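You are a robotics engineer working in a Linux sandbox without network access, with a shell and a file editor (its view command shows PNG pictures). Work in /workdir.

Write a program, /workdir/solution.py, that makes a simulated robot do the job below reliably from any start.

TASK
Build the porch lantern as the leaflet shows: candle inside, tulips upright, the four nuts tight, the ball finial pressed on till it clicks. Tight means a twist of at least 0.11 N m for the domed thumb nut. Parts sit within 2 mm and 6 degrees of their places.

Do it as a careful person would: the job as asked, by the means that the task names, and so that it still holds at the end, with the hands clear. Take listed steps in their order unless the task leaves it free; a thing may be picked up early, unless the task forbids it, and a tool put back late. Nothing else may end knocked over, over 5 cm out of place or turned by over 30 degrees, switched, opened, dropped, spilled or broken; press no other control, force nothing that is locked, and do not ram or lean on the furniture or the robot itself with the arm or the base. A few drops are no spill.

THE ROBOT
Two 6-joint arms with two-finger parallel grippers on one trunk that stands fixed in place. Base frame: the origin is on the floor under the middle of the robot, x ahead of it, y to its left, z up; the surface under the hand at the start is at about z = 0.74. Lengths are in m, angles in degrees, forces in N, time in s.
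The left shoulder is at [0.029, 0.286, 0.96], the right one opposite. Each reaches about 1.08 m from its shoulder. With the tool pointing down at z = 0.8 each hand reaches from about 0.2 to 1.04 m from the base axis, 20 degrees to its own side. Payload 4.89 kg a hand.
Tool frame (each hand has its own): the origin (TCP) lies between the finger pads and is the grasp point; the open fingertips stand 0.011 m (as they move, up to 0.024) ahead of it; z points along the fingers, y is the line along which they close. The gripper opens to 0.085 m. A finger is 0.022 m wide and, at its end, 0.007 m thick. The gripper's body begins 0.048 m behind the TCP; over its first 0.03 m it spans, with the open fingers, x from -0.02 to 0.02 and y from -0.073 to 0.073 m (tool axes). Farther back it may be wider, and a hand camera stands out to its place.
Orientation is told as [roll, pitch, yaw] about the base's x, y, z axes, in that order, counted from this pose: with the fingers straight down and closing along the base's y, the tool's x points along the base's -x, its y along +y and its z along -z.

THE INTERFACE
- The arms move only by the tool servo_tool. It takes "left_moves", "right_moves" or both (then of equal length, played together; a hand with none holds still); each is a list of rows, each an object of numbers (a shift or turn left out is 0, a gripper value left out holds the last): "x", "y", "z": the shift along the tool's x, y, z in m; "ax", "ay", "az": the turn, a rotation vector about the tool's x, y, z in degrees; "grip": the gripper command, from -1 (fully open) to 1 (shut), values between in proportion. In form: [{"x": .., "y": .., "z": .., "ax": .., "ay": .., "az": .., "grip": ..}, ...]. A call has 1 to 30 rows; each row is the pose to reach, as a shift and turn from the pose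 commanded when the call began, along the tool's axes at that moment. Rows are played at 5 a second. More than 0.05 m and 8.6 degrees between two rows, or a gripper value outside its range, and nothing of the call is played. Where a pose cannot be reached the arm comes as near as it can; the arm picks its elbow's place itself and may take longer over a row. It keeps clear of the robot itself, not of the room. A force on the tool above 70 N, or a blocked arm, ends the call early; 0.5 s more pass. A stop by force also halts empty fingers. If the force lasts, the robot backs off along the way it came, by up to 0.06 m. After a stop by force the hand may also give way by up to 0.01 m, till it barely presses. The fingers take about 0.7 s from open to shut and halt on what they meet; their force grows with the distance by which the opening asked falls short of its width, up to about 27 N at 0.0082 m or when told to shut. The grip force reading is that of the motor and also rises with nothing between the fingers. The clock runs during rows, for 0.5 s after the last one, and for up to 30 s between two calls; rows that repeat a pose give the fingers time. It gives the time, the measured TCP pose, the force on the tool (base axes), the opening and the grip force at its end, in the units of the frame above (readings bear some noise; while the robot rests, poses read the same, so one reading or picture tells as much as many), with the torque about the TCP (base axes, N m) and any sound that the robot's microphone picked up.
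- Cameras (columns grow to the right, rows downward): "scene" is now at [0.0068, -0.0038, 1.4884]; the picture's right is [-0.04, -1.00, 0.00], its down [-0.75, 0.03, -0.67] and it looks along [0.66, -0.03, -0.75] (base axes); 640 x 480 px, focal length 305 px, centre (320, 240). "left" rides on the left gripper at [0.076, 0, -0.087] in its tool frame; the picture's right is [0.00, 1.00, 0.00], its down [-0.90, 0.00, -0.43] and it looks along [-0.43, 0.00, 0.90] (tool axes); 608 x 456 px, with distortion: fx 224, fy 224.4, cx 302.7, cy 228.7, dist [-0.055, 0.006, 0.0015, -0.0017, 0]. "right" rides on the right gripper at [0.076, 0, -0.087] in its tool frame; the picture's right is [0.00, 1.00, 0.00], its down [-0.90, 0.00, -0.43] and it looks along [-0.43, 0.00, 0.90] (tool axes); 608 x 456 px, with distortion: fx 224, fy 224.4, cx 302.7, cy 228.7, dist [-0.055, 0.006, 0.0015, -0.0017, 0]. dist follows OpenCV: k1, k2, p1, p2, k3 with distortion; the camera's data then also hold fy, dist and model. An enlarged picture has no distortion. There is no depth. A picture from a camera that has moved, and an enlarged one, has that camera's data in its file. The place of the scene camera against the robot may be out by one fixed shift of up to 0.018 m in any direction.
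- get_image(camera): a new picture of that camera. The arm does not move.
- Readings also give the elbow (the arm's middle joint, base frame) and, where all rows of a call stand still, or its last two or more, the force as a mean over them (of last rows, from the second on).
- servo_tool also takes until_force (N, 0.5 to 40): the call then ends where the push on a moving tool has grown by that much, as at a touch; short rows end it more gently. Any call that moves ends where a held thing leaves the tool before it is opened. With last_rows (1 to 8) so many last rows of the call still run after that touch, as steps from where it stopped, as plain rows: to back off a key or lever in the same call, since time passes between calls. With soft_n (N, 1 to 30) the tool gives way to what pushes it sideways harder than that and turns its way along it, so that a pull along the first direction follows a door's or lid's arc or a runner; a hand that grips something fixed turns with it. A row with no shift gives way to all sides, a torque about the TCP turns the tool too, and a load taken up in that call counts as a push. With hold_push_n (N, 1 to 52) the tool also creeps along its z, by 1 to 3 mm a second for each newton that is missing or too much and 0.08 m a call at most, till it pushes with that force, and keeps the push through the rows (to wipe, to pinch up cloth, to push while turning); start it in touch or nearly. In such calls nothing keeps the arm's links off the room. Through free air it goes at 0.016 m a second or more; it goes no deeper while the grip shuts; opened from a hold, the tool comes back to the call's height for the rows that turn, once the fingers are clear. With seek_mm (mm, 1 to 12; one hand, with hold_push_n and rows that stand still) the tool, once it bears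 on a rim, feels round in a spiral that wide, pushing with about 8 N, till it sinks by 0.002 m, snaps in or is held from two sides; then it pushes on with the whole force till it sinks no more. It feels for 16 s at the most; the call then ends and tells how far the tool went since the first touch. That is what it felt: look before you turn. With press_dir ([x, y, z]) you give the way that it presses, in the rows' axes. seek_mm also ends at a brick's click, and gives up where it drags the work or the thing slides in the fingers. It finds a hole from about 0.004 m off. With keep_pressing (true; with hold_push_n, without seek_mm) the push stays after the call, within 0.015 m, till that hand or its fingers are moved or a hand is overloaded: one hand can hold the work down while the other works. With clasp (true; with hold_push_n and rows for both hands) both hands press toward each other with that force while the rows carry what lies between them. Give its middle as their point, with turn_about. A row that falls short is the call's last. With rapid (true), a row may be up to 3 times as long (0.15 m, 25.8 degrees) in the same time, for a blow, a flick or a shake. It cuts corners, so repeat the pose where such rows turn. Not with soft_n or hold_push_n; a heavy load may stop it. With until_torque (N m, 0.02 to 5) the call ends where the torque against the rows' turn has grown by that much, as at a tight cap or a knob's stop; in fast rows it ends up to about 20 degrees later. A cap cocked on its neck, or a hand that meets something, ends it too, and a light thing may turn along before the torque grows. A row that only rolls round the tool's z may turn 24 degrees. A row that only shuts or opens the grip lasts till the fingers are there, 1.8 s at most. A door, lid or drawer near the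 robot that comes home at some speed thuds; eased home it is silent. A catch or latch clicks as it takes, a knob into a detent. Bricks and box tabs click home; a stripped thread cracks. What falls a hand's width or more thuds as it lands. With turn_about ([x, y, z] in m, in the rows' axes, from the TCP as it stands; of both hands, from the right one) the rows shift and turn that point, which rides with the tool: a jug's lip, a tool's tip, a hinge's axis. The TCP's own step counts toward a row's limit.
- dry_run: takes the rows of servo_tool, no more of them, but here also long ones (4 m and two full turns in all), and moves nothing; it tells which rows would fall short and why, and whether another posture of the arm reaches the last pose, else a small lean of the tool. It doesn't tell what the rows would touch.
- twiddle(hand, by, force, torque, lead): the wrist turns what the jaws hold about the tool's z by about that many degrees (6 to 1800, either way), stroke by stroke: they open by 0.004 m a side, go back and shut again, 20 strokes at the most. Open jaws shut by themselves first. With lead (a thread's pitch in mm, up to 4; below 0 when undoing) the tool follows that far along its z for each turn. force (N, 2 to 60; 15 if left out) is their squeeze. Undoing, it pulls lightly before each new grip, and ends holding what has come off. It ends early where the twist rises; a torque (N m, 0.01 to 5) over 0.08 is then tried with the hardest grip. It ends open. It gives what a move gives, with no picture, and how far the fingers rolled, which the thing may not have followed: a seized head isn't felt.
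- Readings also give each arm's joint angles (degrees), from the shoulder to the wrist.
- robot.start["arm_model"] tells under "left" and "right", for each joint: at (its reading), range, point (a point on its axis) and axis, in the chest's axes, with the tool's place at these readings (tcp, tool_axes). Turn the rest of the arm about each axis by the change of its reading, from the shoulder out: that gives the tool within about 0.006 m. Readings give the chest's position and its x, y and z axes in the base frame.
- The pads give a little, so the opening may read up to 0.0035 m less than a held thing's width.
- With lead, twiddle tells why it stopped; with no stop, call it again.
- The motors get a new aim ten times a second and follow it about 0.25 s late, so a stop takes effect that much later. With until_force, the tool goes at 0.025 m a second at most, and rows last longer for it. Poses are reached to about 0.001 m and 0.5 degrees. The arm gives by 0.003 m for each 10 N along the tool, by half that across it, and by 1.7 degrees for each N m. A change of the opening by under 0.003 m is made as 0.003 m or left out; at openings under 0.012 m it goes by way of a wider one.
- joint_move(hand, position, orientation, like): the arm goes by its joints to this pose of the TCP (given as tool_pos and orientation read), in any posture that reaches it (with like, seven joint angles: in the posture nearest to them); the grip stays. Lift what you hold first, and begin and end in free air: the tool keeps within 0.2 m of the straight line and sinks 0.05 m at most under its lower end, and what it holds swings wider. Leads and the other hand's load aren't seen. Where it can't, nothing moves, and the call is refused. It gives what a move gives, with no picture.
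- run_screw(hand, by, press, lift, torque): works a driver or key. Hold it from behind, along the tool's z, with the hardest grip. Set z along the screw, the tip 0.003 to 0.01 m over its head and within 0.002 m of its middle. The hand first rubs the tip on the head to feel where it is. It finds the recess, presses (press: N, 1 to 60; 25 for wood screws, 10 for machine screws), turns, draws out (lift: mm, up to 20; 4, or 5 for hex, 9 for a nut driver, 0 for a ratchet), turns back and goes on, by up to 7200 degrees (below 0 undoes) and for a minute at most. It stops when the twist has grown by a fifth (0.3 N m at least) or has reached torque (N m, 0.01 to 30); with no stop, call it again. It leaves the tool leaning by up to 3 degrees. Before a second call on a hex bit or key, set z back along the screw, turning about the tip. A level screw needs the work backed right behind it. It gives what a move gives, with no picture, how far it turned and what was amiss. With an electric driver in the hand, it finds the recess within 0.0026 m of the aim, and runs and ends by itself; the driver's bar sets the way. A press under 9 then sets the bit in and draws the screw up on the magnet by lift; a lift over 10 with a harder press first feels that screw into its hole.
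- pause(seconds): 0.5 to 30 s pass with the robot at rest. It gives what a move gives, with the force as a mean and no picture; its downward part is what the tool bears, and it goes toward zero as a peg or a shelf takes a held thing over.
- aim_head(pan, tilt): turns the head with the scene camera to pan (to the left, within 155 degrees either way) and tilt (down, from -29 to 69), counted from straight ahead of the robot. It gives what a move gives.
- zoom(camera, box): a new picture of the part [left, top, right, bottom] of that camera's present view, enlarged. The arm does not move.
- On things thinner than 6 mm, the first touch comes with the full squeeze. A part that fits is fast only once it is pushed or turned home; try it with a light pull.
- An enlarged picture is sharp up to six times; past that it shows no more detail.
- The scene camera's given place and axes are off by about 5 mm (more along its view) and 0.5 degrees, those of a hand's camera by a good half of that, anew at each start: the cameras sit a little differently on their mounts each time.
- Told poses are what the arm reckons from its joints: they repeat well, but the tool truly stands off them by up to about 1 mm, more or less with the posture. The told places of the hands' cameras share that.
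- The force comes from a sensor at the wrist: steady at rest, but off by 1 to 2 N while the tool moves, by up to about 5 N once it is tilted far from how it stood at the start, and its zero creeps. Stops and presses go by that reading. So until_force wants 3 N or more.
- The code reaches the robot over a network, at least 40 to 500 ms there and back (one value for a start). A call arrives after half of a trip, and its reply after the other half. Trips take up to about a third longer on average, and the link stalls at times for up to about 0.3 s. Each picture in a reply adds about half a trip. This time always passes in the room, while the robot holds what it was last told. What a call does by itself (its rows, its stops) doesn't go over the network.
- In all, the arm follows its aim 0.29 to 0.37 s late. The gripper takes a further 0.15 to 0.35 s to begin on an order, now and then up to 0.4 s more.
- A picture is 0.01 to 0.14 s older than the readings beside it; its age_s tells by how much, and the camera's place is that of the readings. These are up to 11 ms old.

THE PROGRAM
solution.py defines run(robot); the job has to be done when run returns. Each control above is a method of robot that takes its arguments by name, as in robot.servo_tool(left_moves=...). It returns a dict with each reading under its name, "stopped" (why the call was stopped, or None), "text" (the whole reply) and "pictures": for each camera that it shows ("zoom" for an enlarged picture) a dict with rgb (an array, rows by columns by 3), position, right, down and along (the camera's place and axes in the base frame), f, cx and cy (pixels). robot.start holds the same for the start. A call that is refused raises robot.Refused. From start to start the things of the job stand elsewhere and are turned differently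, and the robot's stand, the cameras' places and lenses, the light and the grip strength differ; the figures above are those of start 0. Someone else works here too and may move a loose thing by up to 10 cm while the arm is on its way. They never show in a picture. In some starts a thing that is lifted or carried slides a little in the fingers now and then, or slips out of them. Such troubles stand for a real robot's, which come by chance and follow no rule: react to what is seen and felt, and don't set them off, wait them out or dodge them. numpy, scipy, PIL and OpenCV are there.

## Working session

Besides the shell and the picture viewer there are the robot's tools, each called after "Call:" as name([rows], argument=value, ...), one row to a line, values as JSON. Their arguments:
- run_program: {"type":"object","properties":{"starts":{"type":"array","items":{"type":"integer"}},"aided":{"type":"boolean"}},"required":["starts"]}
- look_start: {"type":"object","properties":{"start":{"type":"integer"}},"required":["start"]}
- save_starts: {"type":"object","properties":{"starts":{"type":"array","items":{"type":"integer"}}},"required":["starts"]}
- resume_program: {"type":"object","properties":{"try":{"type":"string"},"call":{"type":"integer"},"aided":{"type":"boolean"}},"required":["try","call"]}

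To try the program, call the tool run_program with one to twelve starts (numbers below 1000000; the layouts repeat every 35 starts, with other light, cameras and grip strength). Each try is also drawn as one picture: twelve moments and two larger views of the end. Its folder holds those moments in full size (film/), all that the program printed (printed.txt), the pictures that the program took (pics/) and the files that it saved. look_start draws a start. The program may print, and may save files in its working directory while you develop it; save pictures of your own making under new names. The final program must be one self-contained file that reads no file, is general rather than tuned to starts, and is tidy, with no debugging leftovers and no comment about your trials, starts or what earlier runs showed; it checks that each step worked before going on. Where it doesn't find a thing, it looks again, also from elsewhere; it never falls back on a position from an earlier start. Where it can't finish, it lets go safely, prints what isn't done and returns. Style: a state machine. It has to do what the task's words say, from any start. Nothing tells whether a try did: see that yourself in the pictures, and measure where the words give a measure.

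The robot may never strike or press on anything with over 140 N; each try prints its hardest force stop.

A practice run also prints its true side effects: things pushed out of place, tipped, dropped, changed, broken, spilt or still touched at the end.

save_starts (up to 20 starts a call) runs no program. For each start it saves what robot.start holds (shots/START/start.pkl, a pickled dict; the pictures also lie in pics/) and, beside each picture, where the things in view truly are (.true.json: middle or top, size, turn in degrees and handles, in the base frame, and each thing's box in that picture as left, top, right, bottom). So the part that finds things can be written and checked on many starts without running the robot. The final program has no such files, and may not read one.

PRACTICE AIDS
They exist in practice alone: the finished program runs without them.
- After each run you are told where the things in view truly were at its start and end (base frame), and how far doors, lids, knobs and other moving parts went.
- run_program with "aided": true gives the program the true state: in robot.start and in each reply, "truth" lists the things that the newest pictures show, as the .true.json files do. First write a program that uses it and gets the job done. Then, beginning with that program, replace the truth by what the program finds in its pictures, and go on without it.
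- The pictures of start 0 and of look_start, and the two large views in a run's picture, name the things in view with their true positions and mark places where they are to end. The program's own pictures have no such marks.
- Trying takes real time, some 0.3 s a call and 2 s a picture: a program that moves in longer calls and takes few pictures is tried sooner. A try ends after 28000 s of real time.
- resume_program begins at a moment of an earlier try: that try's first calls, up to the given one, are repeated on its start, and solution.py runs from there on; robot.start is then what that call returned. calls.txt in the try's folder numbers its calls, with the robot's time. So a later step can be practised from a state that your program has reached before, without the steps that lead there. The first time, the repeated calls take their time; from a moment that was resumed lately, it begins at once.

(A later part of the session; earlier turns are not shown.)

```bash
cd /workdir; cat src/0_head.py src/a_geometry.py src/b_shapes.py
```

```text
"""Builds the porch lantern. Lengths are in mm and angles in degrees, except at the robot's interface."""

import itertools
import math
from dataclasses import dataclass, field
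from functools import cached_property, lru_cache

import cv2
import numpy as np
from scipy.spatial import ConvexHull
from scipy.spatial.transform import Rotation


def log(text):
    print(text)
# ---------------------------------------------------------------- geometry (mm, degrees)

X, Y, Z = np.eye(3)


def turn(axis, angle=1.0):
    """Rotation matrix for a turn about an axis, by the angle times the axis' length."""
    return cv2.Rodrigues(np.radians(np.asarray(axis, float) * angle))[0]


def pose(place=(0, 0, 0), axes=None):
    out = np.eye(4)
    out[:3, 3] = place
    if axes is not None:
        out[:3, :3] = axes
    return out


def level(x, y, z, yaw=0.0):
    return pose((x, y, z), turn(Z, yaw))


def inverse(T):
    return pose(-T[:3, :3].T @ T[:3, 3], T[:3, :3].T)


def apply(T, points):
    return np.asarray(points, float) @ T[:3, :3].T + T[:3, 3]


def shifted(T, shift):
    return pose(T[:3, 3] + shift, T[:3, :3])


def moved(T, x=0.0, y=0.0, z=0.0):
    """The pose shifted along its own axes."""
    return T @ pose((x, y, z))


def unit(v):
    v = np.asarray(v, float)
    return v / np.sqrt((v * v).sum(axis=-1, keepdims=True) + 1e-24)


def norm(v):
    return math.hypot(*v)


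def cross(a, b):
    return np.array([a[1] * b[2] - a[2] * b[1], a[2] * b[0] - a[0] * b[2], a[0] * b[1] - a[1] * b[0]], float)


def rotvec(R):
    return Rotation.from_matrix(R).as_rotvec(degrees=True)


def angle_between(a, b):
    return math.degrees(math.atan2(norm(cross(a, b)), np.dot(a, b)))


def signed_angle(a, b, axis):
    """The turn about a unit axis that brings a in line with b."""
    return math.degrees(math.atan2(cross(a, b) @ axis, a @ b - (a @ axis) * (b @ axis)))


def yaw_of(T):
    return float(np.degrees(np.arctan2(T[1, 0], T[0, 0])))


def wrap(angle, period=360.0):
    return (angle + period / 2) % period - period / 2


def swing(a, b):
    """The smallest rotation that takes direction a to direction b."""
    axis = cross(a, b)
    if norm(axis) < 1e-9:
        axis = cross(a, X if abs(unit(a)[0]) < 0.9 else Y)
    return turn(axis, angle_between(a, b) / norm(axis))


def blend(A, B, share):
    step = rotvec(B[:3, :3] @ A[:3, :3].T)
    return pose(A[:3, 3] + share * (B[:3, 3] - A[:3, 3]), turn(step, share) @ A[:3, :3])


def gap(A, B):
    """Distance and angle between two poses."""
    return norm(A[:3, 3] - B[:3, 3]), norm(rotvec(A[:3, :3].T @ B[:3, :3]))


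def rectangle(hx, hy, z, centre=(0, 0)):
    return np.array([(centre[0] + sx * hx, centre[1] + sy * hy, z)
                     for sx, sy in ((1, 1), (-1, 1), (-1, -1), (1, -1))], float)


def circle(r, z, centre=(0, 0), count=16):
    a = np.arange(count) * 2 * np.pi / count
    return np.c_[centre[0] + r * np.cos(a), centre[1] + r * np.sin(a), np.full(count, float(z))]


class Solid:
    """A convex body."""

    def __init__(self, corners):
        self.corners = np.asarray(corners, float)
        planes = ConvexHull(self.corners).equations
        self.planes = planes[np.unique(planes.round(5), axis=0, return_index=True)[1]]

    def distance(self, points):
        """Distance of points from the body: exact over its faces, too small near its edges."""
        return (points @ self.planes[:, :3].T + self.planes[:, 3]).max(axis=-1)

    def hides(self, points, eye, grow):
        """Which points the body, grown by a margin, hides from the eye."""
        start = points @ self.planes[:, :3].T + self.planes[:, 3] - grow
        slope = (eye - points) @ self.planes[:, :3].T
        slope[np.abs(slope) < 1e-9] = 1e-9
        cross = -start / slope
        enter = np.where(slope < 0, cross, 0).max(axis=1)
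        leave = np.where(slope > 0, cross, 1).min(axis=1)
        return np.maximum(enter, 0) < np.minimum(leave, 1)


def box(xs, ys, zs):
    return Solid([(x, y, z) for x in xs for y in ys for z in zs])


class Bodies:
    """Convex bodies put in their places, for measuring clearances; with a sweep, all the space that they pass through."""

    def __init__(self, placed, sweep=None):
        self.items = [(apply(T, s.corners), s.planes[:, :3] @ T[:3, :3].T, T[:3, :3].T)
                      for solids, T in placed for s in solids]
        if sweep is not None:
            self.items = [(np.concatenate([corners, corners + sweep]), faces, np.concatenate([axes, [unit(sweep)]]))
                          for corners, faces, axes in self.items]
        self.low = np.array([c.min(axis=0) for c, _, _ in self.items]).reshape(-1, 3)
        self.high = np.array([c.max(axis=0) for c, _, _ in self.items]).reshape(-1, 3)

    def clearance(self, other, enough, least=-np.inf):
        """The smallest gap to the other bodies (negative in overlap), told up to `enough`."""
        rough = np.maximum(self.low[:, None] - other.high, other.low - self.high[:, None]).max(axis=2)
        best = enough
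        for flat in np.argsort(rough, axis=None):
            i, j = divmod(flat, len(other.items))
            if rough[i, j] >= best or best < least:
                break
            (a, a_faces, a_axes), (b, b_faces, b_axes) = self.items[i], other.items[j]
            p, q = a_axes[:, None], np.concatenate([b_axes, a_axes[3:]])
            across = (p[..., (1, 2, 0)] * q[:, (2, 0, 1)] - p[..., (2, 0, 1)] * q[:, (1, 2, 0)]).reshape(-1, 3)
            across = across[(across * across).sum(axis=1) > 0.002]
            axes = np.concatenate([a_faces, b_faces, unit(across), [unit(a.mean(axis=0) - b.mean(axis=0))]]).T
            on_a, on_b = a @ axes, b @ axes
            apart = np.maximum(on_a.min(axis=0) - on_b.max(axis=0), on_b.min(axis=0) - on_a.max(axis=0))
            best = min(best, max(apart.max(), rough[i, j]))
        return best

# ---------------------------------------------------------------- the parts of the kit

class Shape:
    """Edges, outlines and convex bodies of a part; its origin is the middle of its foot, z is up."""

    def __init__(self, name, colour, spin, shade=1.0):
        self.name = name
        self.colour = colour
        self.spin = spin        # the turn about z after which it looks the same; 0 if round
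        self.shade = shade      # how much a change of brightness counts as an edge
        self.points, self.tangents = np.zeros((0, 3)), np.zeros((0, 3))
        self.flanks, self.balls, self.solids = [], [], []

    def edge(self, points, tangents):
        self.points = np.r_[self.points, points]
        self.tangents = np.r_[self.tangents, np.broadcast_to(unit(tangents), points.shape)]

    def line(self, a, b, step):
        a, b = np.array(a, float), np.array(b, float)
        count = max(1, round(norm(b - a) / step))
        self.edge(a + np.outer((np.arange(count) + 0.5) / count, b - a), b - a)

    def loop(self, corners, step):
        for a, b in zip(corners, np.roll(corners, -1, axis=0)):
            self.line(a, b, step)

    def struts(self, lower, upper, step):
        for a, b in zip(lower, upper):
            self.line(a, b, step)

    def ring(self, r, z, count, centre=(0, 0)):
        self.edge(circle(r, z, centre, count), np.cross(Z, circle(1, 0, count=count)))

    def drum(self, r0, z0, r1, z1, count, centre=(0, 0)):
        """A cylinder or cone: a body with `count` samples on each side of its outline."""
        share = (np.arange(count) + 0.5) / max(count, 1)
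        for s in share:
            self.flanks.append((*centre, r0 + s * (r1 - r0), z0 + s * (z1 - z0), r1 - r0, z1 - z0))
        self.solids.append(Solid(np.r_[circle(r0, z0, centre), circle(r1, z1, centre)]))

    def ball(self, r, z):
        self.balls.append((r, z))
        rings = [circle(r * np.cos(a), z + r * np.sin(a), count=10) for a in np.radians([-75, -38, 0, 38, 75])]
        self.solids.append(Solid(np.concatenate(rings)))

    def samples(self, eye):
        """Points and tangents on all edges and on the outline as seen from the eye."""
        points, tangents = [self.points], [self.tangents]
        if self.flanks:
            cx, cy, r, z, dr, dz = np.array(self.flanks).T
            reach = np.maximum(np.hypot(eye[0] - cx, eye[1] - cy), 1e-6)
            cosine = (r + dr / dz * (eye[2] - z)) / reach
            for side in (-1, 1):
                a = np.arctan2(eye[1] - cy, eye[0] - cx) + side * np.arccos(np.clip(cosine, -1, 1))
                seen = np.abs(cosine) < 0.98
                points.append(np.c_[cx + r * np.cos(a), cy + r * np.sin(a), z][seen])
                tangents.append(unit(np.c_[dr * np.cos(a), dr * np.sin(a), dz])[seen])
        for r, z in self.balls:
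            ray = eye - z * Z
            axes, ring = swing(Z, ray), circle(1, 0, count=36)
            near = r * r / norm(ray)
            points.append(z * Z + (ring * np.sqrt(r * r - near * near) + near * Z) @ axes.T)
            tangents.append(np.cross(Z, ring) @ axes.T)
        return np.concatenate(points), np.concatenate(tangents)

    def add(self, other, T):
        """Takes in another part that stands upright at T."""
        self.edge(apply(T, other.points), other.tangents @ T[:3, :3].T)
        for cx, cy, r, z, dr, dz in other.flanks:
            self.flanks.append((*apply(T, (cx, cy, 0))[:2], r, z + T[2, 3], dr, dz))
        self.solids += [Solid(apply(T, solid.corners)) for solid in other.solids]

    @cached_property
    def filling(self):
        """Points spread through the part's volume."""
        low, high = self.corners.min(axis=0), self.corners.max(axis=0)
        points = low + (high - low) * (np.outer(np.arange(1, 2000), (0.8191725, 0.6710436, 0.5497005)) % 1)
        return points[np.min([solid.distance(points) for solid in self.solids], axis=0) < -0.5][:60]

    @cached_property
    def corners(self):
        return np.concatenate([solid.corners for solid in self.solids])

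    @cached_property
    def middle(self):
        return (self.corners.min(axis=0) + self.corners.max(axis=0)) / 2

    @cached_property
    def radius(self):
        return float(np.linalg.norm(self.corners - self.middle, axis=1).max())


MAT_HALF, MAT_THICKNESS = (154.5, 380.0), 8.0
RODS = rectangle(50, 50, 0)[:, :2]
PLATE, RECESS, ROD_TOP = 21.2, 3.0, 158.0
POST_LENGTH, PANEL_HEIGHT, FRAME_THICKNESS = 120.0, 116.0, 10.0


def make_base():
    s = Shape("base", "wood", 90)
    s.loop(rectangle(66.85, 66.85, PLATE), 5)
    s.loop(rectangle(67, 67, 3), 10)
    s.ring(22.85, PLATE, 28)
    s.solids.append(box((-67, 67), (-67, 67), (0, PLATE)))
    for rod in RODS:
        s.loop(rectangle(11.55, 11.55, PLATE, rod), 8)
        s.drum(2.4, PLATE, 2.4, ROD_TOP - 1, 16, rod)
    return s


def make_holder():
    s = Shape("holder", "brass", 0, shade=0.5)
    s.ring(21.9, 17.7, 48)
    s.ring(20.3, 17.7, 24)
    s.ring(21.9, 0.7, 48)
    s.drum(21.9, 0, 21.9, 17.7, 5)
    return s


def make_candle():
    s = Shape("candle", "wax", 0)
    s.ring(19, 1, 40)
    s.ring(19, 43, 40)
    s.ring(17.1, 45, 24)
    s.drum(19, 1, 19, 43, 12)
    s.drum(19, 43, 17.1, 45, 0)
    s.drum(3.6, 45, 3, 63, 0)
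    return s


def make_post():
    """Its grooves open toward -x and -y."""
    s = Shape("post", "walnut", 360)
    h, g, d = 10.85, 3.1, 5.8
    for k, z, step in ((10.6, POST_LENGTH, 1.7), (h, 0.4, 2.7)):
        section = np.array([(k, k), (-k, k), (-k, g), (-d, g), (-d, -g), (-k, -g), (-k, -k),
                            (-g, -k), (-g, -d), (g, -d), (g, -k), (k, -k)])
        s.loop(np.c_[section, np.full(len(section), z)], step)
    s.ring(3.1, POST_LENGTH, 12)
    s.struts(rectangle(h, h, 0), rectangle(h, h, POST_LENGTH), 7)
    s.solids.append(box((-h, h), (-h, h), (0.4, POST_LENGTH)))
    return s


def make_panel():
    """Its faces look along y."""
    s = Shape("panel", "wood", 180)
    s.loop(rectangle(43.5, 2.6, PANEL_HEIGHT), 3)
    s.loop(rectangle(43.5, 2.6, 0), 6)
    s.struts(rectangle(43.5, 2.6, 0), rectangle(43.5, 2.6, PANEL_HEIGHT), 7)
    s.solids.append(box((-43.5, 43.5), (-2.6, 2.6), (0, PANEL_HEIGHT)))
    return s


def make_frame():
    s = Shape("frame", "wood", 90)
    s.loop(rectangle(66.85, 66.85, FRAME_THICKNESS), 5)
    s.loop(rectangle(32, 32, FRAME_THICKNESS), 5)
    s.loop(rectangle(67, 67, 0), 10)
    s.loop(rectangle(32, 32, 0), 10)
    for rod in RODS:
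        s.ring(3.2, FRAME_THICKNESS, 10, rod)
    for side in ((32, 67), (-67, -32)):
        s.solids += [box(side, (-67, 67), (0, FRAME_THICKNESS)), box((-67, 67), side, (0, FRAME_THICKNESS))]
    return s


def make_nut():
    s = Shape("nut", "brass", 0, shade=0.25)
    s.ring(8.1, 0, 32)
    s.ring(8.1, 14.5, 16)
    s.ring(5.9, 18.9, 28)
    s.drum(8.1, 0, 8.1, 14.5, 12)
    s.drum(7.3, 14.5, 5.9, 18.9, 4)
    s.drum(5.0, 18.9, 1.0, 20.6, 0)
    return s


def make_roof():
    s = Shape("roof", "green", 90)
    s.loop(rectangle(38.9, 38.9, 8), 4)
    s.loop(rectangle(38.9, 38.9, 12.2), 4)
    s.struts(rectangle(38.9, 38.9, 12.2), rectangle(10.9, 10.9, 39.2), 6)
    s.ring(8.95, 53.2, 24)
    s.drum(8.95, 39.2, 8.95, 53.2, 5)
    s.drum(2.9, 53.2, 2.9, 62, 4)
    s.solids.append(Solid(np.r_[rectangle(38.9, 38.9, 8), rectangle(38.9, 38.9, 12.2), rectangle(10.9, 10.9, 39.2)]))
    s.solids.append(box((-31.3, 31.3), (-31.3, 31.3), (0, 8)))
    return s


def make_finial():
    s = Shape("finial", "brass", 0, shade=0.25)
    s.ring(8.4, 0, 32)
    s.ring(8.4, 9.3, 16)
    s.drum(8.4, 0, 8.4, 9.3, 8)
    s.ball(10.5, 18.5)
    return s


def make_mat():
    """Its origin is the middle of its top."""
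    s = Shape("mat", "blue", 180, shade=0.3)
    s.loop(rectangle(*MAT_HALF, 0), 12)
    s.solids.append(box((-MAT_HALF[0], MAT_HALF[0]), (-MAT_HALF[1], MAT_HALF[1]), (-MAT_THICKNESS, 0)))
    return s


def make_leaflet():
    """A tent card; its origin is the middle of its front edge."""
    s = Shape("leaflet", "paper", 360)
    face = np.array([(0, 210, 0), (140, 210, 262), (140, -210, 262), (0, -210, 0)], float)
    s.loop(face, 12)
    s.solids.append(Solid(np.r_[face, face + 6 * X]))
    return s


MAT, LEAFLET = make_mat(), make_leaflet()
PANEL_RACK = [box((-36, 36), (-12, -3), (0, 16)), box((-36, 36), (3, 12), (0, 16))]
POST_PEG = [box((-3, 3), (-3, 3), (0, 18))]
FRAME_RESTS = [box((-58, -42), (-42, 42), (-12, 0)), box((42, 58), (-42, 42), (-12, 0))]
BASE, HOLDER, CANDLE, POST, PANEL = make_base(), make_holder(), make_candle(), make_post(), make_panel()
FRAME, NUT, ROOF, FINIAL = make_frame(), make_nut(), make_roof(), make_finial()
```

```bash
cd /workdir; cat src/c_vision.py
```

```text
# ---------------------------------------------------------------- pictures and model fitting

# For each colour: the range of red over blue, and of green over both less a share of the former.
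COLOURS = {"blue": ((-0.7, -0.13), (-0.05, 0.19)), "wood": ((0.24, 0.9), (-0.06, 0.085)),
           "walnut": ((0.15, 1.2), (-0.4, -0.045)), "brass": ((0.1, 3.0), (0.09, 0.7)),
           "green": ((-0.6, 0.1), (0.16, 0.7)), "wax": ((-0.03, 0.29), (0.0, 0.15)),
           "paper": ((-0.12, 0.24), (-0.05, 0.12))}


def toned(rgb):
    """Log brightness and two log colour ratios."""
    return np.log(rgb + 14) @ np.float32([[1 / 3, 1 / 3, 1 / 3], [1, 0, -1], [-0.7, 1.4, -0.7]]).T


def told_pose(picture):
    axes = np.column_stack([picture[k] for k in ("right", "down", "along")])
    return pose(1000 * np.asarray(picture["position"]), Rotation.from_matrix(axes).as_matrix())


class View:
    """A picture without distortion, with its camera's pose and the bodies that block its sight."""

    def __init__(self, picture, told=None, correction=np.eye(4), blockers=()):
        self.told = told_pose(picture) if told is None else told
        self.T = self.told @ correction
        self.f, self.centre = picture["f"], np.array([picture["cx"], picture["cy"]]) - 0.5
        self.rgb = np.ascontiguousarray(picture["rgb"])
        self.size = np.array(self.rgb.shape[1::-1])
        self.blockers = list(blockers)
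        self.cache = {}

    @property
    def eye(self):
        return self.T[:3, 3]

    def project(self, points):
        q = (np.asarray(points) - self.eye) @ self.T[:3, :3]
        depth = np.maximum(q[..., 2], 1.0)
        return self.f * q[..., :2] / depth[..., None] + self.centre, depth

    def rays(self, pixels):
        xy = (np.asarray(pixels, float) - self.centre) / self.f
        return unit(np.concatenate([xy, np.ones_like(xy[..., :1])], axis=-1) @ self.T[:3, :3].T)

    def on_plane(self, pixels, z):
        rays = self.rays(pixels)
        return self.eye + rays * ((z - self.eye[2]) / rays[..., 2:])

    def inside(self, pixels, margin=3):
        return ((pixels >= margin) & (pixels < self.size - 1 - margin)).all(axis=-1)

    def smoothed(self, blur):
        if blur not in self.cache:
            self.cache[blur] = cv2.GaussianBlur(self.rgb.astype(np.float32), (0, 0), blur)
        return self.cache[blur]

    def coloured(self, colour):
        """How much each pixel looks like the colour, from 0 to 1."""
        if colour not in self.cache:
            _, warm, green = cv2.split(toned(self.smoothed(1.0)))
            out = np.ones_like(warm)
            for value, (low, high), soft in zip((warm, green - 0.15 * warm), COLOURS[colour], (0.1, 0.04)):
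                out *= np.clip(0.5 + np.minimum(value - low, high - value) / soft, 0, 1)
            self.cache[colour] = out
        return self.cache[colour]

    def edginess(self, shade, spread):
        """For eight edge directions: how strong an edge lies within `spread` pixels, from 0 to 255."""
        key = (shade, spread)
        if key not in self.cache:
            tones = toned(self.smoothed(1.0 if spread < 8 else 2.0)) * np.float32([shade, 1, 1])
            gx, gy = (cv2.Sobel(tones, -1, *order) / 4 for order in ((1, 0), (0, 1)))
            whole = np.sum(gx * gx + gy * gy, axis=2) + 1e-9
            strength, layers = whole / (whole + (0.08 if spread < 8 else 0.05) ** 2), []
            disc = cv2.getStructuringElement(cv2.MORPH_ELLIPSE, (2 * spread - 1,) * 2)
            for a in np.arange(8) * np.pi / 8:
                share = np.sum((gx * np.float32(np.cos(a)) + gy * np.float32(np.sin(a))) ** 2, axis=2) / whole
                layers.append(cv2.blur(cv2.dilate(np.uint8(255 * strength * share ** 4 + 0.5), disc), (spread | 1,) * 2))
            self.cache[key] = np.array(layers)
        return self.cache[key]

    def hidden(self, points, things):
        return hidden_from(self.eye, points, list(things) + self.blockers)


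def hidden_from(eye, points, things):
    """Which points lie behind the given (solids, pose, margin)."""
    out = np.zeros(len(points), bool)
    middle = points.mean(axis=0)
    spread = np.linalg.norm(points - middle, axis=1).max()
    for solids, T, grow in things:
        back = inverse(T)
        local, own_eye, centre = apply(back, points), apply(back, eye), apply(back, middle)
        for solid in solids:
            if solid.hides(centre[None], own_eye, spread + grow + 1)[0]:
                out |= solid.hides(local, own_eye, grow)
    return out


def sample(image, pixels):
    flat = pixels.reshape(len(pixels), -1, 2).astype(np.float32)
    out = cv2.remap(image, flat, None, cv2.INTER_LINEAR, borderMode=cv2.BORDER_REPLICATE)
    return out.reshape(pixels.shape[:-1] + image.shape[2:])


def outline(view, shape, T, others=()):
    """The visible edge samples of a part: points in its frame, pixels and edge normals."""
    local, tangents = shape.samples(apply(inverse(T), view.eye))
    points = apply(T, local)
    pixels, depth = view.project(points)
    along = view.project(points + 0.5 * tangents @ T[:3, :3].T)[0] - pixels
    keep = view.inside(pixels) & (depth > 20) & (np.linalg.norm(along, axis=1) * depth / view.f > 0.12)
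    if keep.any():
        keep[keep] = ~view.hidden(points[keep], [(shape.solids, T, -0.15), *others])
    along = unit(along[keep])
    return local[keep], pixels[keep], np.c_[-along[:, 1], along[:, 0]]


@dataclass
class Edges:
    """For each sample of a model: the nearest steps in the picture across its edge."""
    view: View
    local: np.ndarray
    normals: np.ndarray
    places: np.ndarray
    strengths: np.ndarray
    scale: float

    def misses(self, T):
        return self.places - np.sum(self.view.project(apply(T, self.local))[0] * self.normals, axis=1)[:, None]

    def pull(self, T, width):
        """Miss (px) and weight of each sample, its candidate steps weighed by their nearness."""
        misses = self.misses(T)
        likely = self.strengths * np.exp(-0.5 * (misses / width) ** 2)
        total = likely.sum(axis=1)
        return (likely * misses).sum(axis=1) / (total + 1e-9), total / (total + 0.15)

    def slopes(self, T, pivot):
        """How each miss changes as the part shifts (mm) and turns (degrees) about the pivot."""
        points = apply(T, self.local)
        pixels, depth = self.view.project(points)
        lean = np.sum((pixels - self.view.centre) * self.normals, axis=1)
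        push = (np.c_[self.view.f * self.normals, -lean] / depth[:, None]) @ self.view.T[:3, :3].T
        return np.c_[push, np.radians(np.cross(points - pivot, push))]

    def support(self, T):
        width = max(1.3, 0.35 * self.scale)
        return (self.strengths * np.exp(-0.5 * (self.misses(T) / width) ** 2)).max(axis=1)


def steepest(slopes, near):
    """Where the plain colours change fastest near the given steps; on a log scale, edges seem to lie too far in the dark."""
    rows, last = np.arange(len(near))[:, None, None], slopes.shape[1] - 1
    window = slopes[rows, np.clip(near[..., None] + np.arange(-2, 3), 0, last)]
    window = np.sum(window * window[:, :, 2:3], axis=3)
    top = 1 + np.argmax(window[..., 1:4], axis=2)
    before, peak, after = (np.take_along_axis(window, top[..., None] + k, axis=2)[..., 0] for k in (-1, 0, 1))
    return near + top - 2 + np.clip(0.5 * (before - after) / np.minimum(before - 2 * peak + after, -1e-6), -0.6, 0.6)


def find_edges(view, shape, T, reach, others=()):
    local, pixels, normals = outline(view, shape, T, others)
    if len(local) < 6:
        return None
    scale = view.f / float(np.median(view.project(apply(T, local))[1]))
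    span = max(5.0, reach * scale)
    stride = max(1.0, span / 24)
    steps = np.arange(-np.ceil(span / stride) - 1, np.ceil(span / stride) + 2) * stride
    along = np.c_[normals[:, 1], -normals[:, 0]]
    smooth = view.smoothed(1.0 if stride < 1.6 else 2.0)
    lanes = [pixels[:, None] + steps[None, :, None] * normals[:, None] + side * along[:, None]
             for side in (-2.0, 0.0, 2.0)]
    profile = np.mean([sample(smooth, lane) for lane in lanes], axis=0)
    tones = toned(profile) * [shape.shade, 1, 1]
    slope = np.linalg.norm(tones[:, 2:] - tones[:, :-2], axis=2)
    before, peak, after = slope[:, :-2], slope[:, 1:-1], slope[:, 2:]
    strength = np.where((peak > before) & (peak >= after), peak ** 2 / (peak ** 2 + 0.06 ** 2), 0)
    strength *= np.sqrt(peak / (peak.max(axis=1, keepdims=True) + 1e-6))
    best = np.argsort(-strength, axis=1)[:, :5]
    places = steps[1] + stride * steepest(profile[:, 2:] - profile[:, :-2], best + 1)
    places += np.sum(pixels * normals, axis=1)[:, None]
    return Edges(view, local, normals, places, np.take_along_axis(strength, best, axis=1), scale)


def nudged(T, step, pivot):
    R = turn(step[3:])
    return pose(pivot + R @ (T[:3, 3] - pivot) + step[:3], R @ T[:3, :3])


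@dataclass
class Fit:
    T: np.ndarray
    score: float = 0.0
    count: int = 0
    colour: float = 0.0

    @property
    def merit(self):
        return self.score * min(1.0, self.colour / 0.6) * min(1.0, self.count / 25)


def colour_share(views, shape, T, others=()):
    """How much of what can be seen of the part has its colour."""
    points, shares = apply(T, shape.filling), []
    for view in views:
        pixels = view.project(points)[0]
        seen = view.inside(pixels) & ~view.hidden(points, others)
        if seen.any():
            shares.append(sample(view.coloured(shape.colour), pixels[seen][:, None])[:, 0])
    return float(np.concatenate(shares).mean()) if shares else 0.0


def fit(views, shape, guess, slack, reach, others=(), pivot=None, axes=np.eye(3)):
    """Moves a part's model from a guessed pose onto the edges in the pictures.

    slack: how far the guess may be off along (mm) and about (degrees) the given axes.
    reach: how far (mm) to look for edges at first. pivot: the point of the part that slack is about.
    """
    T, edges = guess.copy(), []
    pivot = shape.middle if pivot is None else pivot
    frame = np.kron(np.eye(2), axes)
    stiffness = frame @ np.diag(1 / np.asarray(slack, float) ** 2) @ frame.T
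    reaches = [reach]
    while reaches[-1] > 1.0:
        reaches.append(reaches[-1] * 0.5)
    for reach in reaches:
        edges = [e for e in (find_edges(v, shape, T, reach * 1.5, others) for v in views) if e]
        if not edges:
            return Fit(guess)
        for share in (0.7, 0.6, 0.5, 0.4, 0.35):
            centre = apply(T, pivot)
            off = np.r_[centre - apply(guess, pivot), rotvec(T[:3, :3] @ guess[:3, :3].T)]
            A, b = stiffness.copy(), -stiffness @ off
            if not shape.spin:
                A[3:, 3:] += 1e4 * np.outer(T[:3, 2], T[:3, 2])
            for e in edges:
                width = max(1.0, share * reach * e.scale)
                miss, weight = e.pull(T, width)
                J = e.slopes(T, centre)
                weight = weight / max(1.5, 0.5 * e.scale, width) ** 2
                A += J.T @ (J * weight[:, None])
                b += J.T @ (weight * miss)
            T = nudged(T, np.linalg.solve(A, b), centre)
    support = np.concatenate([e.support(T) for e in edges])
    return Fit(T, float(support.mean()), len(support), colour_share(views, shape, T, others))


def look_up(view, image, places, points, layers=None):
    """Sum of an image's values at the points put at each place, and how many fell in the picture."""
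    if len(places) > 4000:
        return np.hstack([look_up(view, image, some, points, layers) for some in np.array_split(places, 2)])
    axes = view.T[:3, :3].astype(np.float32)
    q = ((places - view.eye).astype(np.float32) @ axes)[:, None] + points.astype(np.float32) @ axes
    zoom = view.f / np.maximum(q[..., 2], 1)
    u, v = ((q[..., k] * zoom + np.float32(view.centre[k] + 0.5)).astype(np.int32) for k in (0, 1))
    seen = (u >= 0) & (u < view.size[0]) & (v >= 0) & (v < view.size[1])
    u, v = u * seen, v * seen
    return ((image[v, u] if layers is None else image[layers, v, u]) * seen).sum(axis=1), seen.sum(axis=1)


def edge_layers(along):
    return np.round(np.arctan2(along[:, 0], -along[:, 1]) * 8 / np.pi).astype(int) % 8


def spread_for(view, step, depth):
    return int(np.clip(round(0.7 * step * view.f / depth), 2, 14))


def likeness(views, shape, T, step, others):
    """How well the pictures bear out all visible edges of a part that is within a step of its place."""
    values = []
    for view in views:
        local, pixels, normals = outline(view, shape, T, others)
        if len(local):
            layers = view.edginess(shape.shade, spread_for(view, step, norm(view.eye - T[:3, 3])))
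            u, v = np.round(pixels).astype(int).T
            values.append(layers[edge_layers(np.c_[normals[:, 1], -normals[:, 0]]), v, u])
    values = np.concatenate(values) if values else np.zeros(0)
    return float(values.sum() / 255 / max(len(values), 25))


def scan(views, shape, stances, places, step, keep, others=()):
    """Tries a part in each stance at each place, and returns the likeliest poses, well apart."""
    found = []
    for stance in stances:
        filling = apply(stance, shape.filling[:12])
        total, count = np.sum([look_up(v, v.coloured(shape.colour), places, filling) for v in views], axis=0)
        colour = total / np.maximum(count, 8)
        spots, colour = places[colour > 0.35], np.minimum(1, colour[colour > 0.35] / 0.7)
        if not len(spots):
            continue
        eye = apply(inverse(stance), (1, 1, 5000))
        points, tangents = shape.samples(eye)
        tangents = tangents @ stance[:3, :3].T
        seen = ~np.any([solid.hides(points, eye, -0.15) for solid in shape.solids], axis=0)
        seen &= np.abs(tangents[:, 2]) < 0.95
        pick = np.flatnonzero(seen)[np.linspace(0, seen.sum() - 1, min(seen.sum(), 48)).astype(int)]
        points, tangents = apply(stance, points[pick]), tangents[pick]
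        total, count = np.zeros(len(spots)), np.zeros(len(spots))
        for view in views:
            middle = spots.mean(axis=0) if len(places) < 2000 else view.on_plane(view.size / 2, spots[0, 2])
            pixels, depth = view.project(points + middle)
            layers = edge_layers(view.project(points + middle + tangents)[0] - pixels)
            edges = view.edginess(shape.shade, spread_for(view, step, np.median(depth)))
            part, number = look_up(view, edges, spots, points, layers)
            total, count = total + part / 255, count + number
        score = total / np.maximum(count, 0.8 * len(points)) * colour
        for _ in range(3 * keep):
            best = int(np.argmax(score))
            if score[best] < 0.15:
                break
            found.append((score[best], colour[best], shifted(stance, spots[best])))
            score[np.linalg.norm(spots - spots[best], axis=1) < 3 * step] = 0
    leading, poses = [], []
    for item in sorted(found, key=lambda item: -item[0]):
        middles = np.reshape([apply(T, shape.middle) for _, _, T in leading], (-1, 3))
        if np.sum(np.linalg.norm(middles - apply(item[2], shape.middle), axis=1) < shape.radius / 2) < 20:
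            leading.append(item)
            if len(leading) == 12 * keep:
                break
    for _, _, T in sorted(leading, key=lambda item: -item[1] * likeness(views, shape, item[2], step, others)):
        near = [P for P in poses if norm(apply(P, shape.middle) - apply(T, shape.middle)) < 3 * step]
        if len(near) < 3 and all(gap(P, T)[1] > 35 for P in near):
            poses.append(T)
            if len(poses) == keep:
                break
    return poses


def calibrate(views, shape, guess, correction):
    """Finds a camera's mounting error together with a level part's pose from several views of it."""
    T = guess.copy()
    stiffness = np.diag(1 / np.array([30, 30, 30, 0.1, 0.1, 30, 3, 3, 3, 0.4, 0.4, 0.4]) ** 2)
    sightings = []
    for view in views:
        view.T = view.told @ correction
        first = fit([view], shape, guess, (6, 6, 4, 0.5, 0.5, 3), 8)
        if first.score > 0.35:
            sightings.append((find_edges(view, shape, first.T, 1.5), first.T))
    if len(sightings) < max(5, len(views) - 2):
        return None, None
    marks = [(e, e.pull(own, max(1.0, 0.4 * e.scale)), own) for e, own in sightings]
    goals = [np.sum(e.view.project(apply(own, e.local))[0] * e.normals, axis=1) + miss
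             for e, (miss, _), own in marks]
    for _ in range(5):
        off = np.r_[np.zeros(3), rotvec(swing(Z, T[:3, 2])), correction[:3, 3], rotvec(correction[:3, :3])]
        A, b = stiffness.copy(), -stiffness @ off
        for (e, (_, weight), _), goal in zip(marks, goals):
            e.view.T = e.view.told @ correction
            miss = goal - np.sum(e.view.project(apply(T, e.local))[0] * e.normals, axis=1)
            own = -e.slopes(T, e.view.eye)
            J = np.c_[e.slopes(T, T[:3, 3]), own[:, :3] @ e.view.T[:3, :3], own[:, 3:] @ e.view.T[:3, :3]]
            A += J.T @ (J * weight[:, None]) / 4
            b += J.T @ (weight * miss) / 4
        step = np.linalg.solve(A, b)
        T = nudged(T, step[:6], T[:3, 3])
        correction = correction @ pose(step[6:9], turn(step[9:]))
    for view in views:
        view.T = view.told @ correction
    return correction, T
```

```bash
cd /workdir; cat src/d_arm.py
```

```text
# ---------------------------------------------------------------- the arms

class Trouble(Exception):
    """A step did not work out; the state machine recovers and tries again."""


DOWN = np.diag([-1.0, 1.0, -1.0])
WIDE = 85.0
DETOURS = np.random.default_rng(0).normal(0, (20, 18, 22, 22, 15, 0), (50, 6))     # offsets of the joints


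def upright(yaw):
    """Tool axes with the fingers straight down."""
    return turn(Z, yaw) @ DOWN


def fingertip(opening):
    """How far the fingertips stand ahead of the TCP."""
    return float(np.sqrt(57.5 ** 2 - (opening / 2 - 5.5) ** 2)) - 33.0


def prism(half_width, outline):
    return Solid([(x, y, z) for x in (-half_width, half_width) for y, z in outline])


HAND = [Solid(np.r_[rectangle(20, 18, -48), rectangle(21, 38, -70), circle(42, -88, count=8), circle(41, -160, count=8)]),
        box((-58, -30), (-19, 19), (-126, -81)), box((30, 75), (-8, 8), (-129, -100)),
        box((60, 102), (-16, 16), (-124, -79))]
PLINTH = [box((-300, 160), (-600, 600), (0, 788))]
WRIST = [Solid(np.r_[circle(42, -160, count=8), circle(42, -300, count=8)])]


@lru_cache(maxsize=None)
def fingers(opening):
    """The bodies of both fingers in the tool's frame, at an opening in whole mm."""
    y, tip = opening / 2, fingertip(opening)
    ky, kz = np.interp(opening, (0, 45, 85), (57, 63, 63)), np.interp(opening, (0, 45, 85), (-67, -79, -90))
    pieces = [(11, [(y, tip), (y + 7.5, tip), (y + 7.5, tip - 38), (y, tip - 38)]),
              (8, [(y + 7, tip - 5), (y + 14.5, tip - 8), (y + 14.5, tip - 38), (y + 7, tip - 38)]),
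              (14, [(y + 1, tip - 40), (y + 14, tip - 37), (y + 32, tip - 45), (y + 33, tip - 56), (y + 1, tip - 50)]),
              (20, [(y + 1, tip - 44), (y + 14, tip - 42), (20, -85), (6, -80)]),
              (14, [(y + 19, tip - 51), (y + 33, tip - 49), (ky + 7, kz + 3), (ky, kz - 8), (ky - 8, kz - 3)])]
    return [prism(half, [(side * a, b) for a, b in points]) for half, points in pieces for side in (-1, 1)]


@lru_cache(maxsize=None)
def tube(radius, start, end):
    return [Solid(np.r_[circle(radius, start, count=8), circle(radius, end, count=8)])]


class Chain:
    """An arm's joints, and the way to reach a pose in the posture that it starts in."""

    def __init__(self, start, side):
        model, used = start["arm_model"][side], [0, 1, 3, 4, 5, 6]
        chest = pose(1000 * np.array(start["chest position"]), np.array(start["chest axes"]).T)
        self.at, self.ranges = np.array(model["at"])[used], np.array(model["range"])[used]
        self.points = apply(chest, 1000 * np.array(model["point"])[used])
        self.axes = unit(np.array(model["axis"])[used] @ chest[:3, :3].T)
        self.tool = chest @ pose(1000 * np.array(model["tcp"]), np.array(model["tool_axes"]).T)
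        self.length = (self.tool[:3, 3] - self.points[4]) @ self.tool[:3, 2]
        self.roll_sense = np.sign(self.axes[5] @ self.tool[:3, 2])

    def solve(self, T):
        """Joint angles and the arm's bodies, from the wrist back to the foot, for a tool pose; None out of reach."""
        (foot, shoulder, elbow, wrist, _, _), (up, n, _, _, bend, _) = self.points, self.axes
        home = self.tool[:3, 3] - self.length * self.tool[:3, 2]
        goal = T[:3, 3] - self.length * T[:3, 2]
        aside, radius = (home - foot) @ n, norm(cross(goal - foot, up))
        if radius < abs(aside) + 50:
            return None
        slant = np.degrees(np.arccos(aside / radius)) * np.sign(signed_angle(n, home - foot, up))
        pan = wrap(signed_angle(n, goal - foot, up) - slant)
        panned = turn(up, pan)
        goal, R = foot + panned.T @ (goal - foot), panned.T @ T[:3, :3]
        new_bend = unit(cross(n, R[:, 2])) * np.sign(cross(n, self.tool[:3, 2]) @ bend)
        knuckle = goal - ((home - wrist) @ bend) * new_bend
        upper, fore, span = (v - (v @ n) * n for v in (elbow - shoulder, wrist - elbow, knuckle - shoulder))
        cosine = (span @ span - upper @ upper - fore @ fore) / (2 * norm(upper) * norm(fore))
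        if abs(cosine) > 0.97:
            return None
        was = signed_angle(upper, fore, n)
        flex = np.degrees(np.arccos(cosine)) * np.sign(was) - was
        lift = signed_angle(upper + turn(n, flex) @ fore, span, n)
        pitch = signed_angle(bend, new_bend, n)
        carried = turn(n, pitch) @ self.tool[:3, :3]
        sway = signed_angle(carried[:, 2], R[:, 2], new_bend)
        roll = signed_angle(turn(new_bend, sway) @ carried[:, 0], R[:, 0], R[:, 2]) * self.roll_sense
        senses = [1, 1, np.sign(self.axes[2] @ n), np.sign(self.axes[3] @ n), 1, 1]
        angles = self.at + np.array([pan, lift, flex, pitch - lift - flex, sway, roll]) * senses
        angles[5] = wrap(angles[5])
        elbow = shoulder + turn(n, lift) @ upper + ((wrist - shoulder) @ n) * n
        wrist = knuckle + ((wrist - knuckle) @ n) * n
        inner = shoulder + turn(n, lift) @ upper
        links = []
        for a, b, radius, beyond in ((knuckle, goal, 44, 62), (wrist, knuckle, 44, 62), (wrist, elbow, 48, 45),
                                     (elbow, inner, 64, 52), (shoulder, inner, 65, 0), (shoulder, foot, 77, 77)):
            place = pose(foot + panned @ (a - foot), panned @ swing(Z, b - a))
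            links.append((tube(radius, -beyond, round(norm(b - a))), place))
        return angles, links + [(tube(85, -400, 80), pose(foot))]

    def tool_at(self, angles):
        T = self.tool
        for point, axis, angle in zip(self.points[::-1], self.axes[::-1], (angles - self.at)[::-1]):
            R = turn(axis, angle)
            T = pose(point - R @ point, R) @ T
        return T

    def sweep(self, first, last):
        """Tool poses, one row apart, as the joints go evenly from the first angles to the last."""
        shares = np.linspace(0, 1, 25)
        marks = [self.tool_at(first + share * (last - first)) for share in shares]
        rows = np.cumsum([1e-9] + [max(np.divide(gap(a, b), (40, 7))) + 1e-9 for a, b in zip(marks, marks[1:])])
        shares = np.interp(np.linspace(0, rows[-1], math.ceil(rows[-1]) + 1)[1:], rows, shares)
        return [self.tool_at(first + share * (last - first)) for share in shares]

    def allows(self, angles, margin=8.0):
        return bool(np.all((angles > self.ranges[:, 0] + margin) & (angles < self.ranges[:, 1] - margin))
                    and 22 < angles[4] < 158)


class Arm:
    def __init__(self, robot, readings, side):
        self.robot, self.readings, self.side = robot, readings, side
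        self.sign = 1 if side == "left" else -1
        self.chain = Chain(robot.start, side)
        self.lens = {k: v for k, v in robot.start["pictures"][side].items() if k != "rgb"}
        self.lens["size"] = robot.start["pictures"][side]["rgb"].shape[1::-1]
        self.mount = inverse(self.T) @ told_pose(self.lens)
        self.correction, self.calibrated = np.eye(4), False
        self.home = None        # where it waits while the other arm works
        self.held = None        # a Thing, with its pose in the tool's frame
        self.taken = None       # that pose as it was when the part was gripped, or when it last slid
        self.barred = []        # poses that it has lately failed to get to
        self.heard = ""

    def read(self, name):
        return np.asarray(self.readings[f"{self.side}_{name}"], float)

    @property
    def T(self):
        axes = Rotation.from_euler("xyz", self.read("orientation"), degrees=True).as_matrix() @ DOWN
        return pose(1000 * self.read("tool_pos"), axes)

    @property
    def opening(self):
        return 1000 * float(self.read("opening"))

    @property
    def force(self):
        return self.read("ft_force")

    @property
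    def clicked(self):
        return "snap" in self.heard or "click" in self.heard

    def call(self, name, **arguments):
        try:
            reply = getattr(self.robot, name)(**arguments)
        except self.robot.Refused as refusal:
            raise Trouble(f"{name} was refused: {refusal}")
        self.readings.update(reply)
        self.heard += str(reply.get("heard", ""))
        return reply

    def play(self, poses, opening=None, **options):
        """Runs through tool poses, one per row. Returns why it stopped early, or None."""
        poses = list(poses)
        while poses:
            back, rows = inverse(self.T), []
            while poses and len(rows) < 30:
                step = back @ poses[0]
                twist = rotvec(step[:3, :3])
                if rows and norm(twist) > 150:
                    break
                poses.pop(0)
                rows.append(dict(zip(("x", "y", "z", "ax", "ay", "az"), map(float, np.r_[step[:3, 3] / 1000, twist]))))
                if opening is not None:
                    rows[-1]["grip"] = float(np.clip(1 - 2 * opening / WIDE, -1, 1))
            reply = self.call("servo_tool", **{f"{self.side}_moves": rows}, **options)
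            if reply["stopped"]:
                return reply["stopped"]
            if poses and not np.less(gap(self.T, poses[0]), (49.5, 8.5)).all():
                note("CUT", desc(self.T), desc(poses[0]), reply["text"][-200:])
                break
        return None

    def line(self, goal, step=30.0, start=None):
        start = self.T if start is None else start
        distance, angle = gap(start, goal)
        count = max(1, int(np.ceil(max(distance / step, angle / 7.0))))
        return [blend(start, goal, (k + 1) / count) for k in range(count)]

    def follow(self, poses):
        stop = self.play(poses)
        if stop:
            raise Trouble(f"the {self.side} arm {stop}")

    def go(self, goal, step=30.0):
        """A straight move."""
        self.follow(self.line(goal, step) + [goal])

    def rise(self, height):
        """Goes straight up by a height, or by as much of it as the arm reaches."""
        goals = (shifted(self.T, share * height * Z) for share in (1, 0.85, 0.7, 0.55))
        self.go(next((T for T in goals if self.links(T)), shifted(self.T, 0.4 * height * Z)), 12)

    def settle(self, goal, tolerance):
        """Comes down on a pose again and again, until the readings agree with it sideways."""
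        for _ in range(5):
            self.follow(self.line(shifted(goal, 3 * Z), 12.0) + [goal] * 2)
            if norm((self.T - goal)[:2, 3]) < tolerance:
                return

    def set_opening(self, opening):
        if abs(self.opening - opening) > 1.5 or self.held:
            self.play([self.T] * 3, opening)

    def shut_on(self, width):
        """Shuts the fingers: slowly up to a part's width, then with full force."""
        for opening in (width + 3, 0):
            self.play([self.T] * 3, opening)

    def parts(self, T):
        """All of the arm's bodies at a tool pose."""
        solved = self.chain.solve(T)
        return self.hand(T, self.opening) + (solved[1] if solved else [])

    def links(self, T):
        """The bodies from wrist to elbow at a tool pose; None if the arm can't take it."""
        solved = self.chain.solve(T)
        if solved is None or not self.chain.allows(solved[0]):
            return None
        angles, links = solved
        if angles[2] > 120 and Bodies(links[:2] + [(HAND + WRIST, T)]).clearance(Bodies(links[4:]), 14, 14) < 14:
            return None
        return links[:4]

    def shuns(self, T):
        return any(distance < 70 and angle < 20 for distance, angle in (gap(T, P) for P in self.barred))

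    def hand(self, T, opening):
        return [(fingers(round(opening)) + HAND + WRIST, T)]

    def fits(self, poses, obstacles, margin, droop=0.0):
        """Whether the arm keeps a margin to the obstacles at all the tool poses, even if its load slides down."""
        for T in poses:
            links = self.links(T)
            load = [(self.held.shape.solids, shifted(T @ self.held.T, -drop * Z)) for drop in {0, droop}] if self.held else []
            if links is None or Bodies(self.hand(T, self.opening) + load + links).clearance(obstacles, margin, margin) < margin:
                return False
        return True

    def perches(self, T, top, obstacles, margin, droop):
        """The poses straight over T, up to a height, at which the arm has room to swing away."""
        out, least = [], None
        for rise in np.arange(0, top - T[2, 3], 15):
            P = shifted(T, rise * Z)
            solved = self.chain.solve(P)
            if solved is None or (out and self.links(P) is None):
                break
            room = Bodies(solved[1][:4]).clearance(obstacles, 4)
            least = room - 2 if least is None else least
            if room < least:
                break
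            if self.fits([P], obstacles, margin, droop):
                out.append(P)
        return out

    def crossings(self, ups, overs, level):
        """Ways from one of the first poses to one of the others: direct ones near a height, then roundabout ones."""
        nearest = lambda poses, height: int(np.argmin([abs(T[2, 3] - height) for T in poses]))
        pairs = dict.fromkeys((nearest(ups, level + extra), nearest(overs, level + extra))
                              for extra in (0, 20, 50, 90, 140, 200, 260, -60, -130, -400))
        ends = [(ups[i], overs[j], self.chain.solve(ups[i])[0], self.chain.solve(overs[j])[0]) for i, j in pairs]
        for up, over, first, last in ends:
            yield [up] + self.chain.sweep(first, last)[:-1] + [over]
        for detour, (up, over, first, last) in zip(DETOURS, itertools.cycle(ends)):
            via = (first + last) / 2 + detour
            if self.chain.allows(via):
                yield [up] + self.chain.sweep(first, via) + self.chain.sweep(via, last)[:-1] + [over]

    def foothold(self, obstacles):
        """The present pose or, if the arm stands at one of its limits there, a pose close by where it doesn't."""
        T = self.T
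        inward, plumb = unit((self.chain.points[1] - T[:3, 3]) * (1, 1, 0)), swing(T[:3, 2], -Z) @ T[:3, :3]
        near = (blend(shifted(T, size * way), pose(T[:3, 3] + size * way, plumb), share * size / 100)
                for size, share, way in itertools.product((3, 8, 16, 32), (0, 1), (inward, Z, -inward, -Z)))
        return T if self.links(T) else next((P for P in near if self.fits([P], obstacles, 0.5)), T)

    def route(self, goal, obstacles):
        """A way up, across and down to a pose that keeps as clear of the obstacles as it can."""
        start, level = self.foothold(obstacles), max(self.T[2, 3], goal[2, 3])
        for margin, droop in [(14, 14)] * bool(self.held) + [(14, 0), (6, 0), (2, 0)]:
            ups, overs = (self.perches(T, level + 260, obstacles, margin, droop) for T in (start, goal))
            for way in self.crossings(ups, overs, level) if ups and overs else ():
                rise = self.line(way[0], 35, start) + way[:1] if way[0][2, 3] > start[2, 3] + 1 else []
                fall = way[-1:] + self.line(goal, 25, way[-1]) if way[-1][2, 3] > goal[2, 3] + 1 else []
                halves = (blend(a, b, 0.5) for a, b in zip(way, way[1:]))
                if self.fits(itertools.chain(way, halves), obstacles, margin, droop) and self.fits(fall, obstacles, 0.5):
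                    return self.line(start) + rise + way[1:] + fall + [goal] * 3
        return None

    def travel(self, goal, obstacles):
        """Goes to a pose if there is a clear way to it, and tells whether it got there."""
        route = self.route(goal, obstacles)
        if route:
            self.follow(route)
            distance, angle = gap(self.T, goal)
            if (distance > 2 or angle > 1.5) and distance < 30 and angle < 15:
                self.go(goal)
            if gap(self.T, goal)[0] < 4:
                return True
        note("FELL SHORT", bool(route), desc(self.T), desc(goal))
        self.barred.append(goal)
        return False

    def leaning(self, point, axes, angle):
        """The axes tipped so that the wrist comes nearer to the shoulder, for a longer reach."""
        return turn(unit(cross(Z, self.chain.points[0] - point)), angle) @ axes

    def vantage(self, point, distance, axes):
        """The tool pose with the given axes that has a point in the middle of the picture."""
        return pose(point - axes @ apply(self.mount, distance * Z), axes)

    def look(self, points):
        """An enlarged picture that takes in the given points."""
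        picture = zoom_on(self, self.side, self.lens, self.T @ self.mount, points)
        blockers = [(fingers(round(self.opening)) + HAND[:1], self.T, 1.5)]
        tool = pose(self.T[:3, 3], told_pose(picture)[:3, :3] @ self.mount[:3, :3].T)
        view = View(picture, tool @ self.mount, self.correction, blockers)
        view.tool = tool
        return view


def zoom_on(arm, camera, lens, T, points):
    q = apply(inverse(T), np.reshape(points, (-1, 3)))
    xy = np.clip(q[:, :2] / np.maximum(q[:, 2:], 10), -1.6, 1.6)
    k1, k2 = lens.get("dist", (0, 0))[:2]
    r2 = np.sum(xy ** 2, axis=1, keepdims=True)
    pixels = lens["f"] * xy * (1 + k1 * r2 + k2 * r2 ** 2) + (lens["cx"], lens["cy"])
    size = np.array(lens["size"], float)
    low, high = np.clip(pixels.min(axis=0), 0, size), np.clip(pixels.max(axis=0), 0, size)
    half = size * np.clip(np.max((high - low) / size), 1 / 6, 1) / 2
    middle = np.clip((low + high) / 2, half, size - half)
    edges = [int(round(v)) for v in (*(middle - half), *(middle + half))]
    return arm.call("zoom", camera=camera, box=edges)["pictures"]["zoom"]
```

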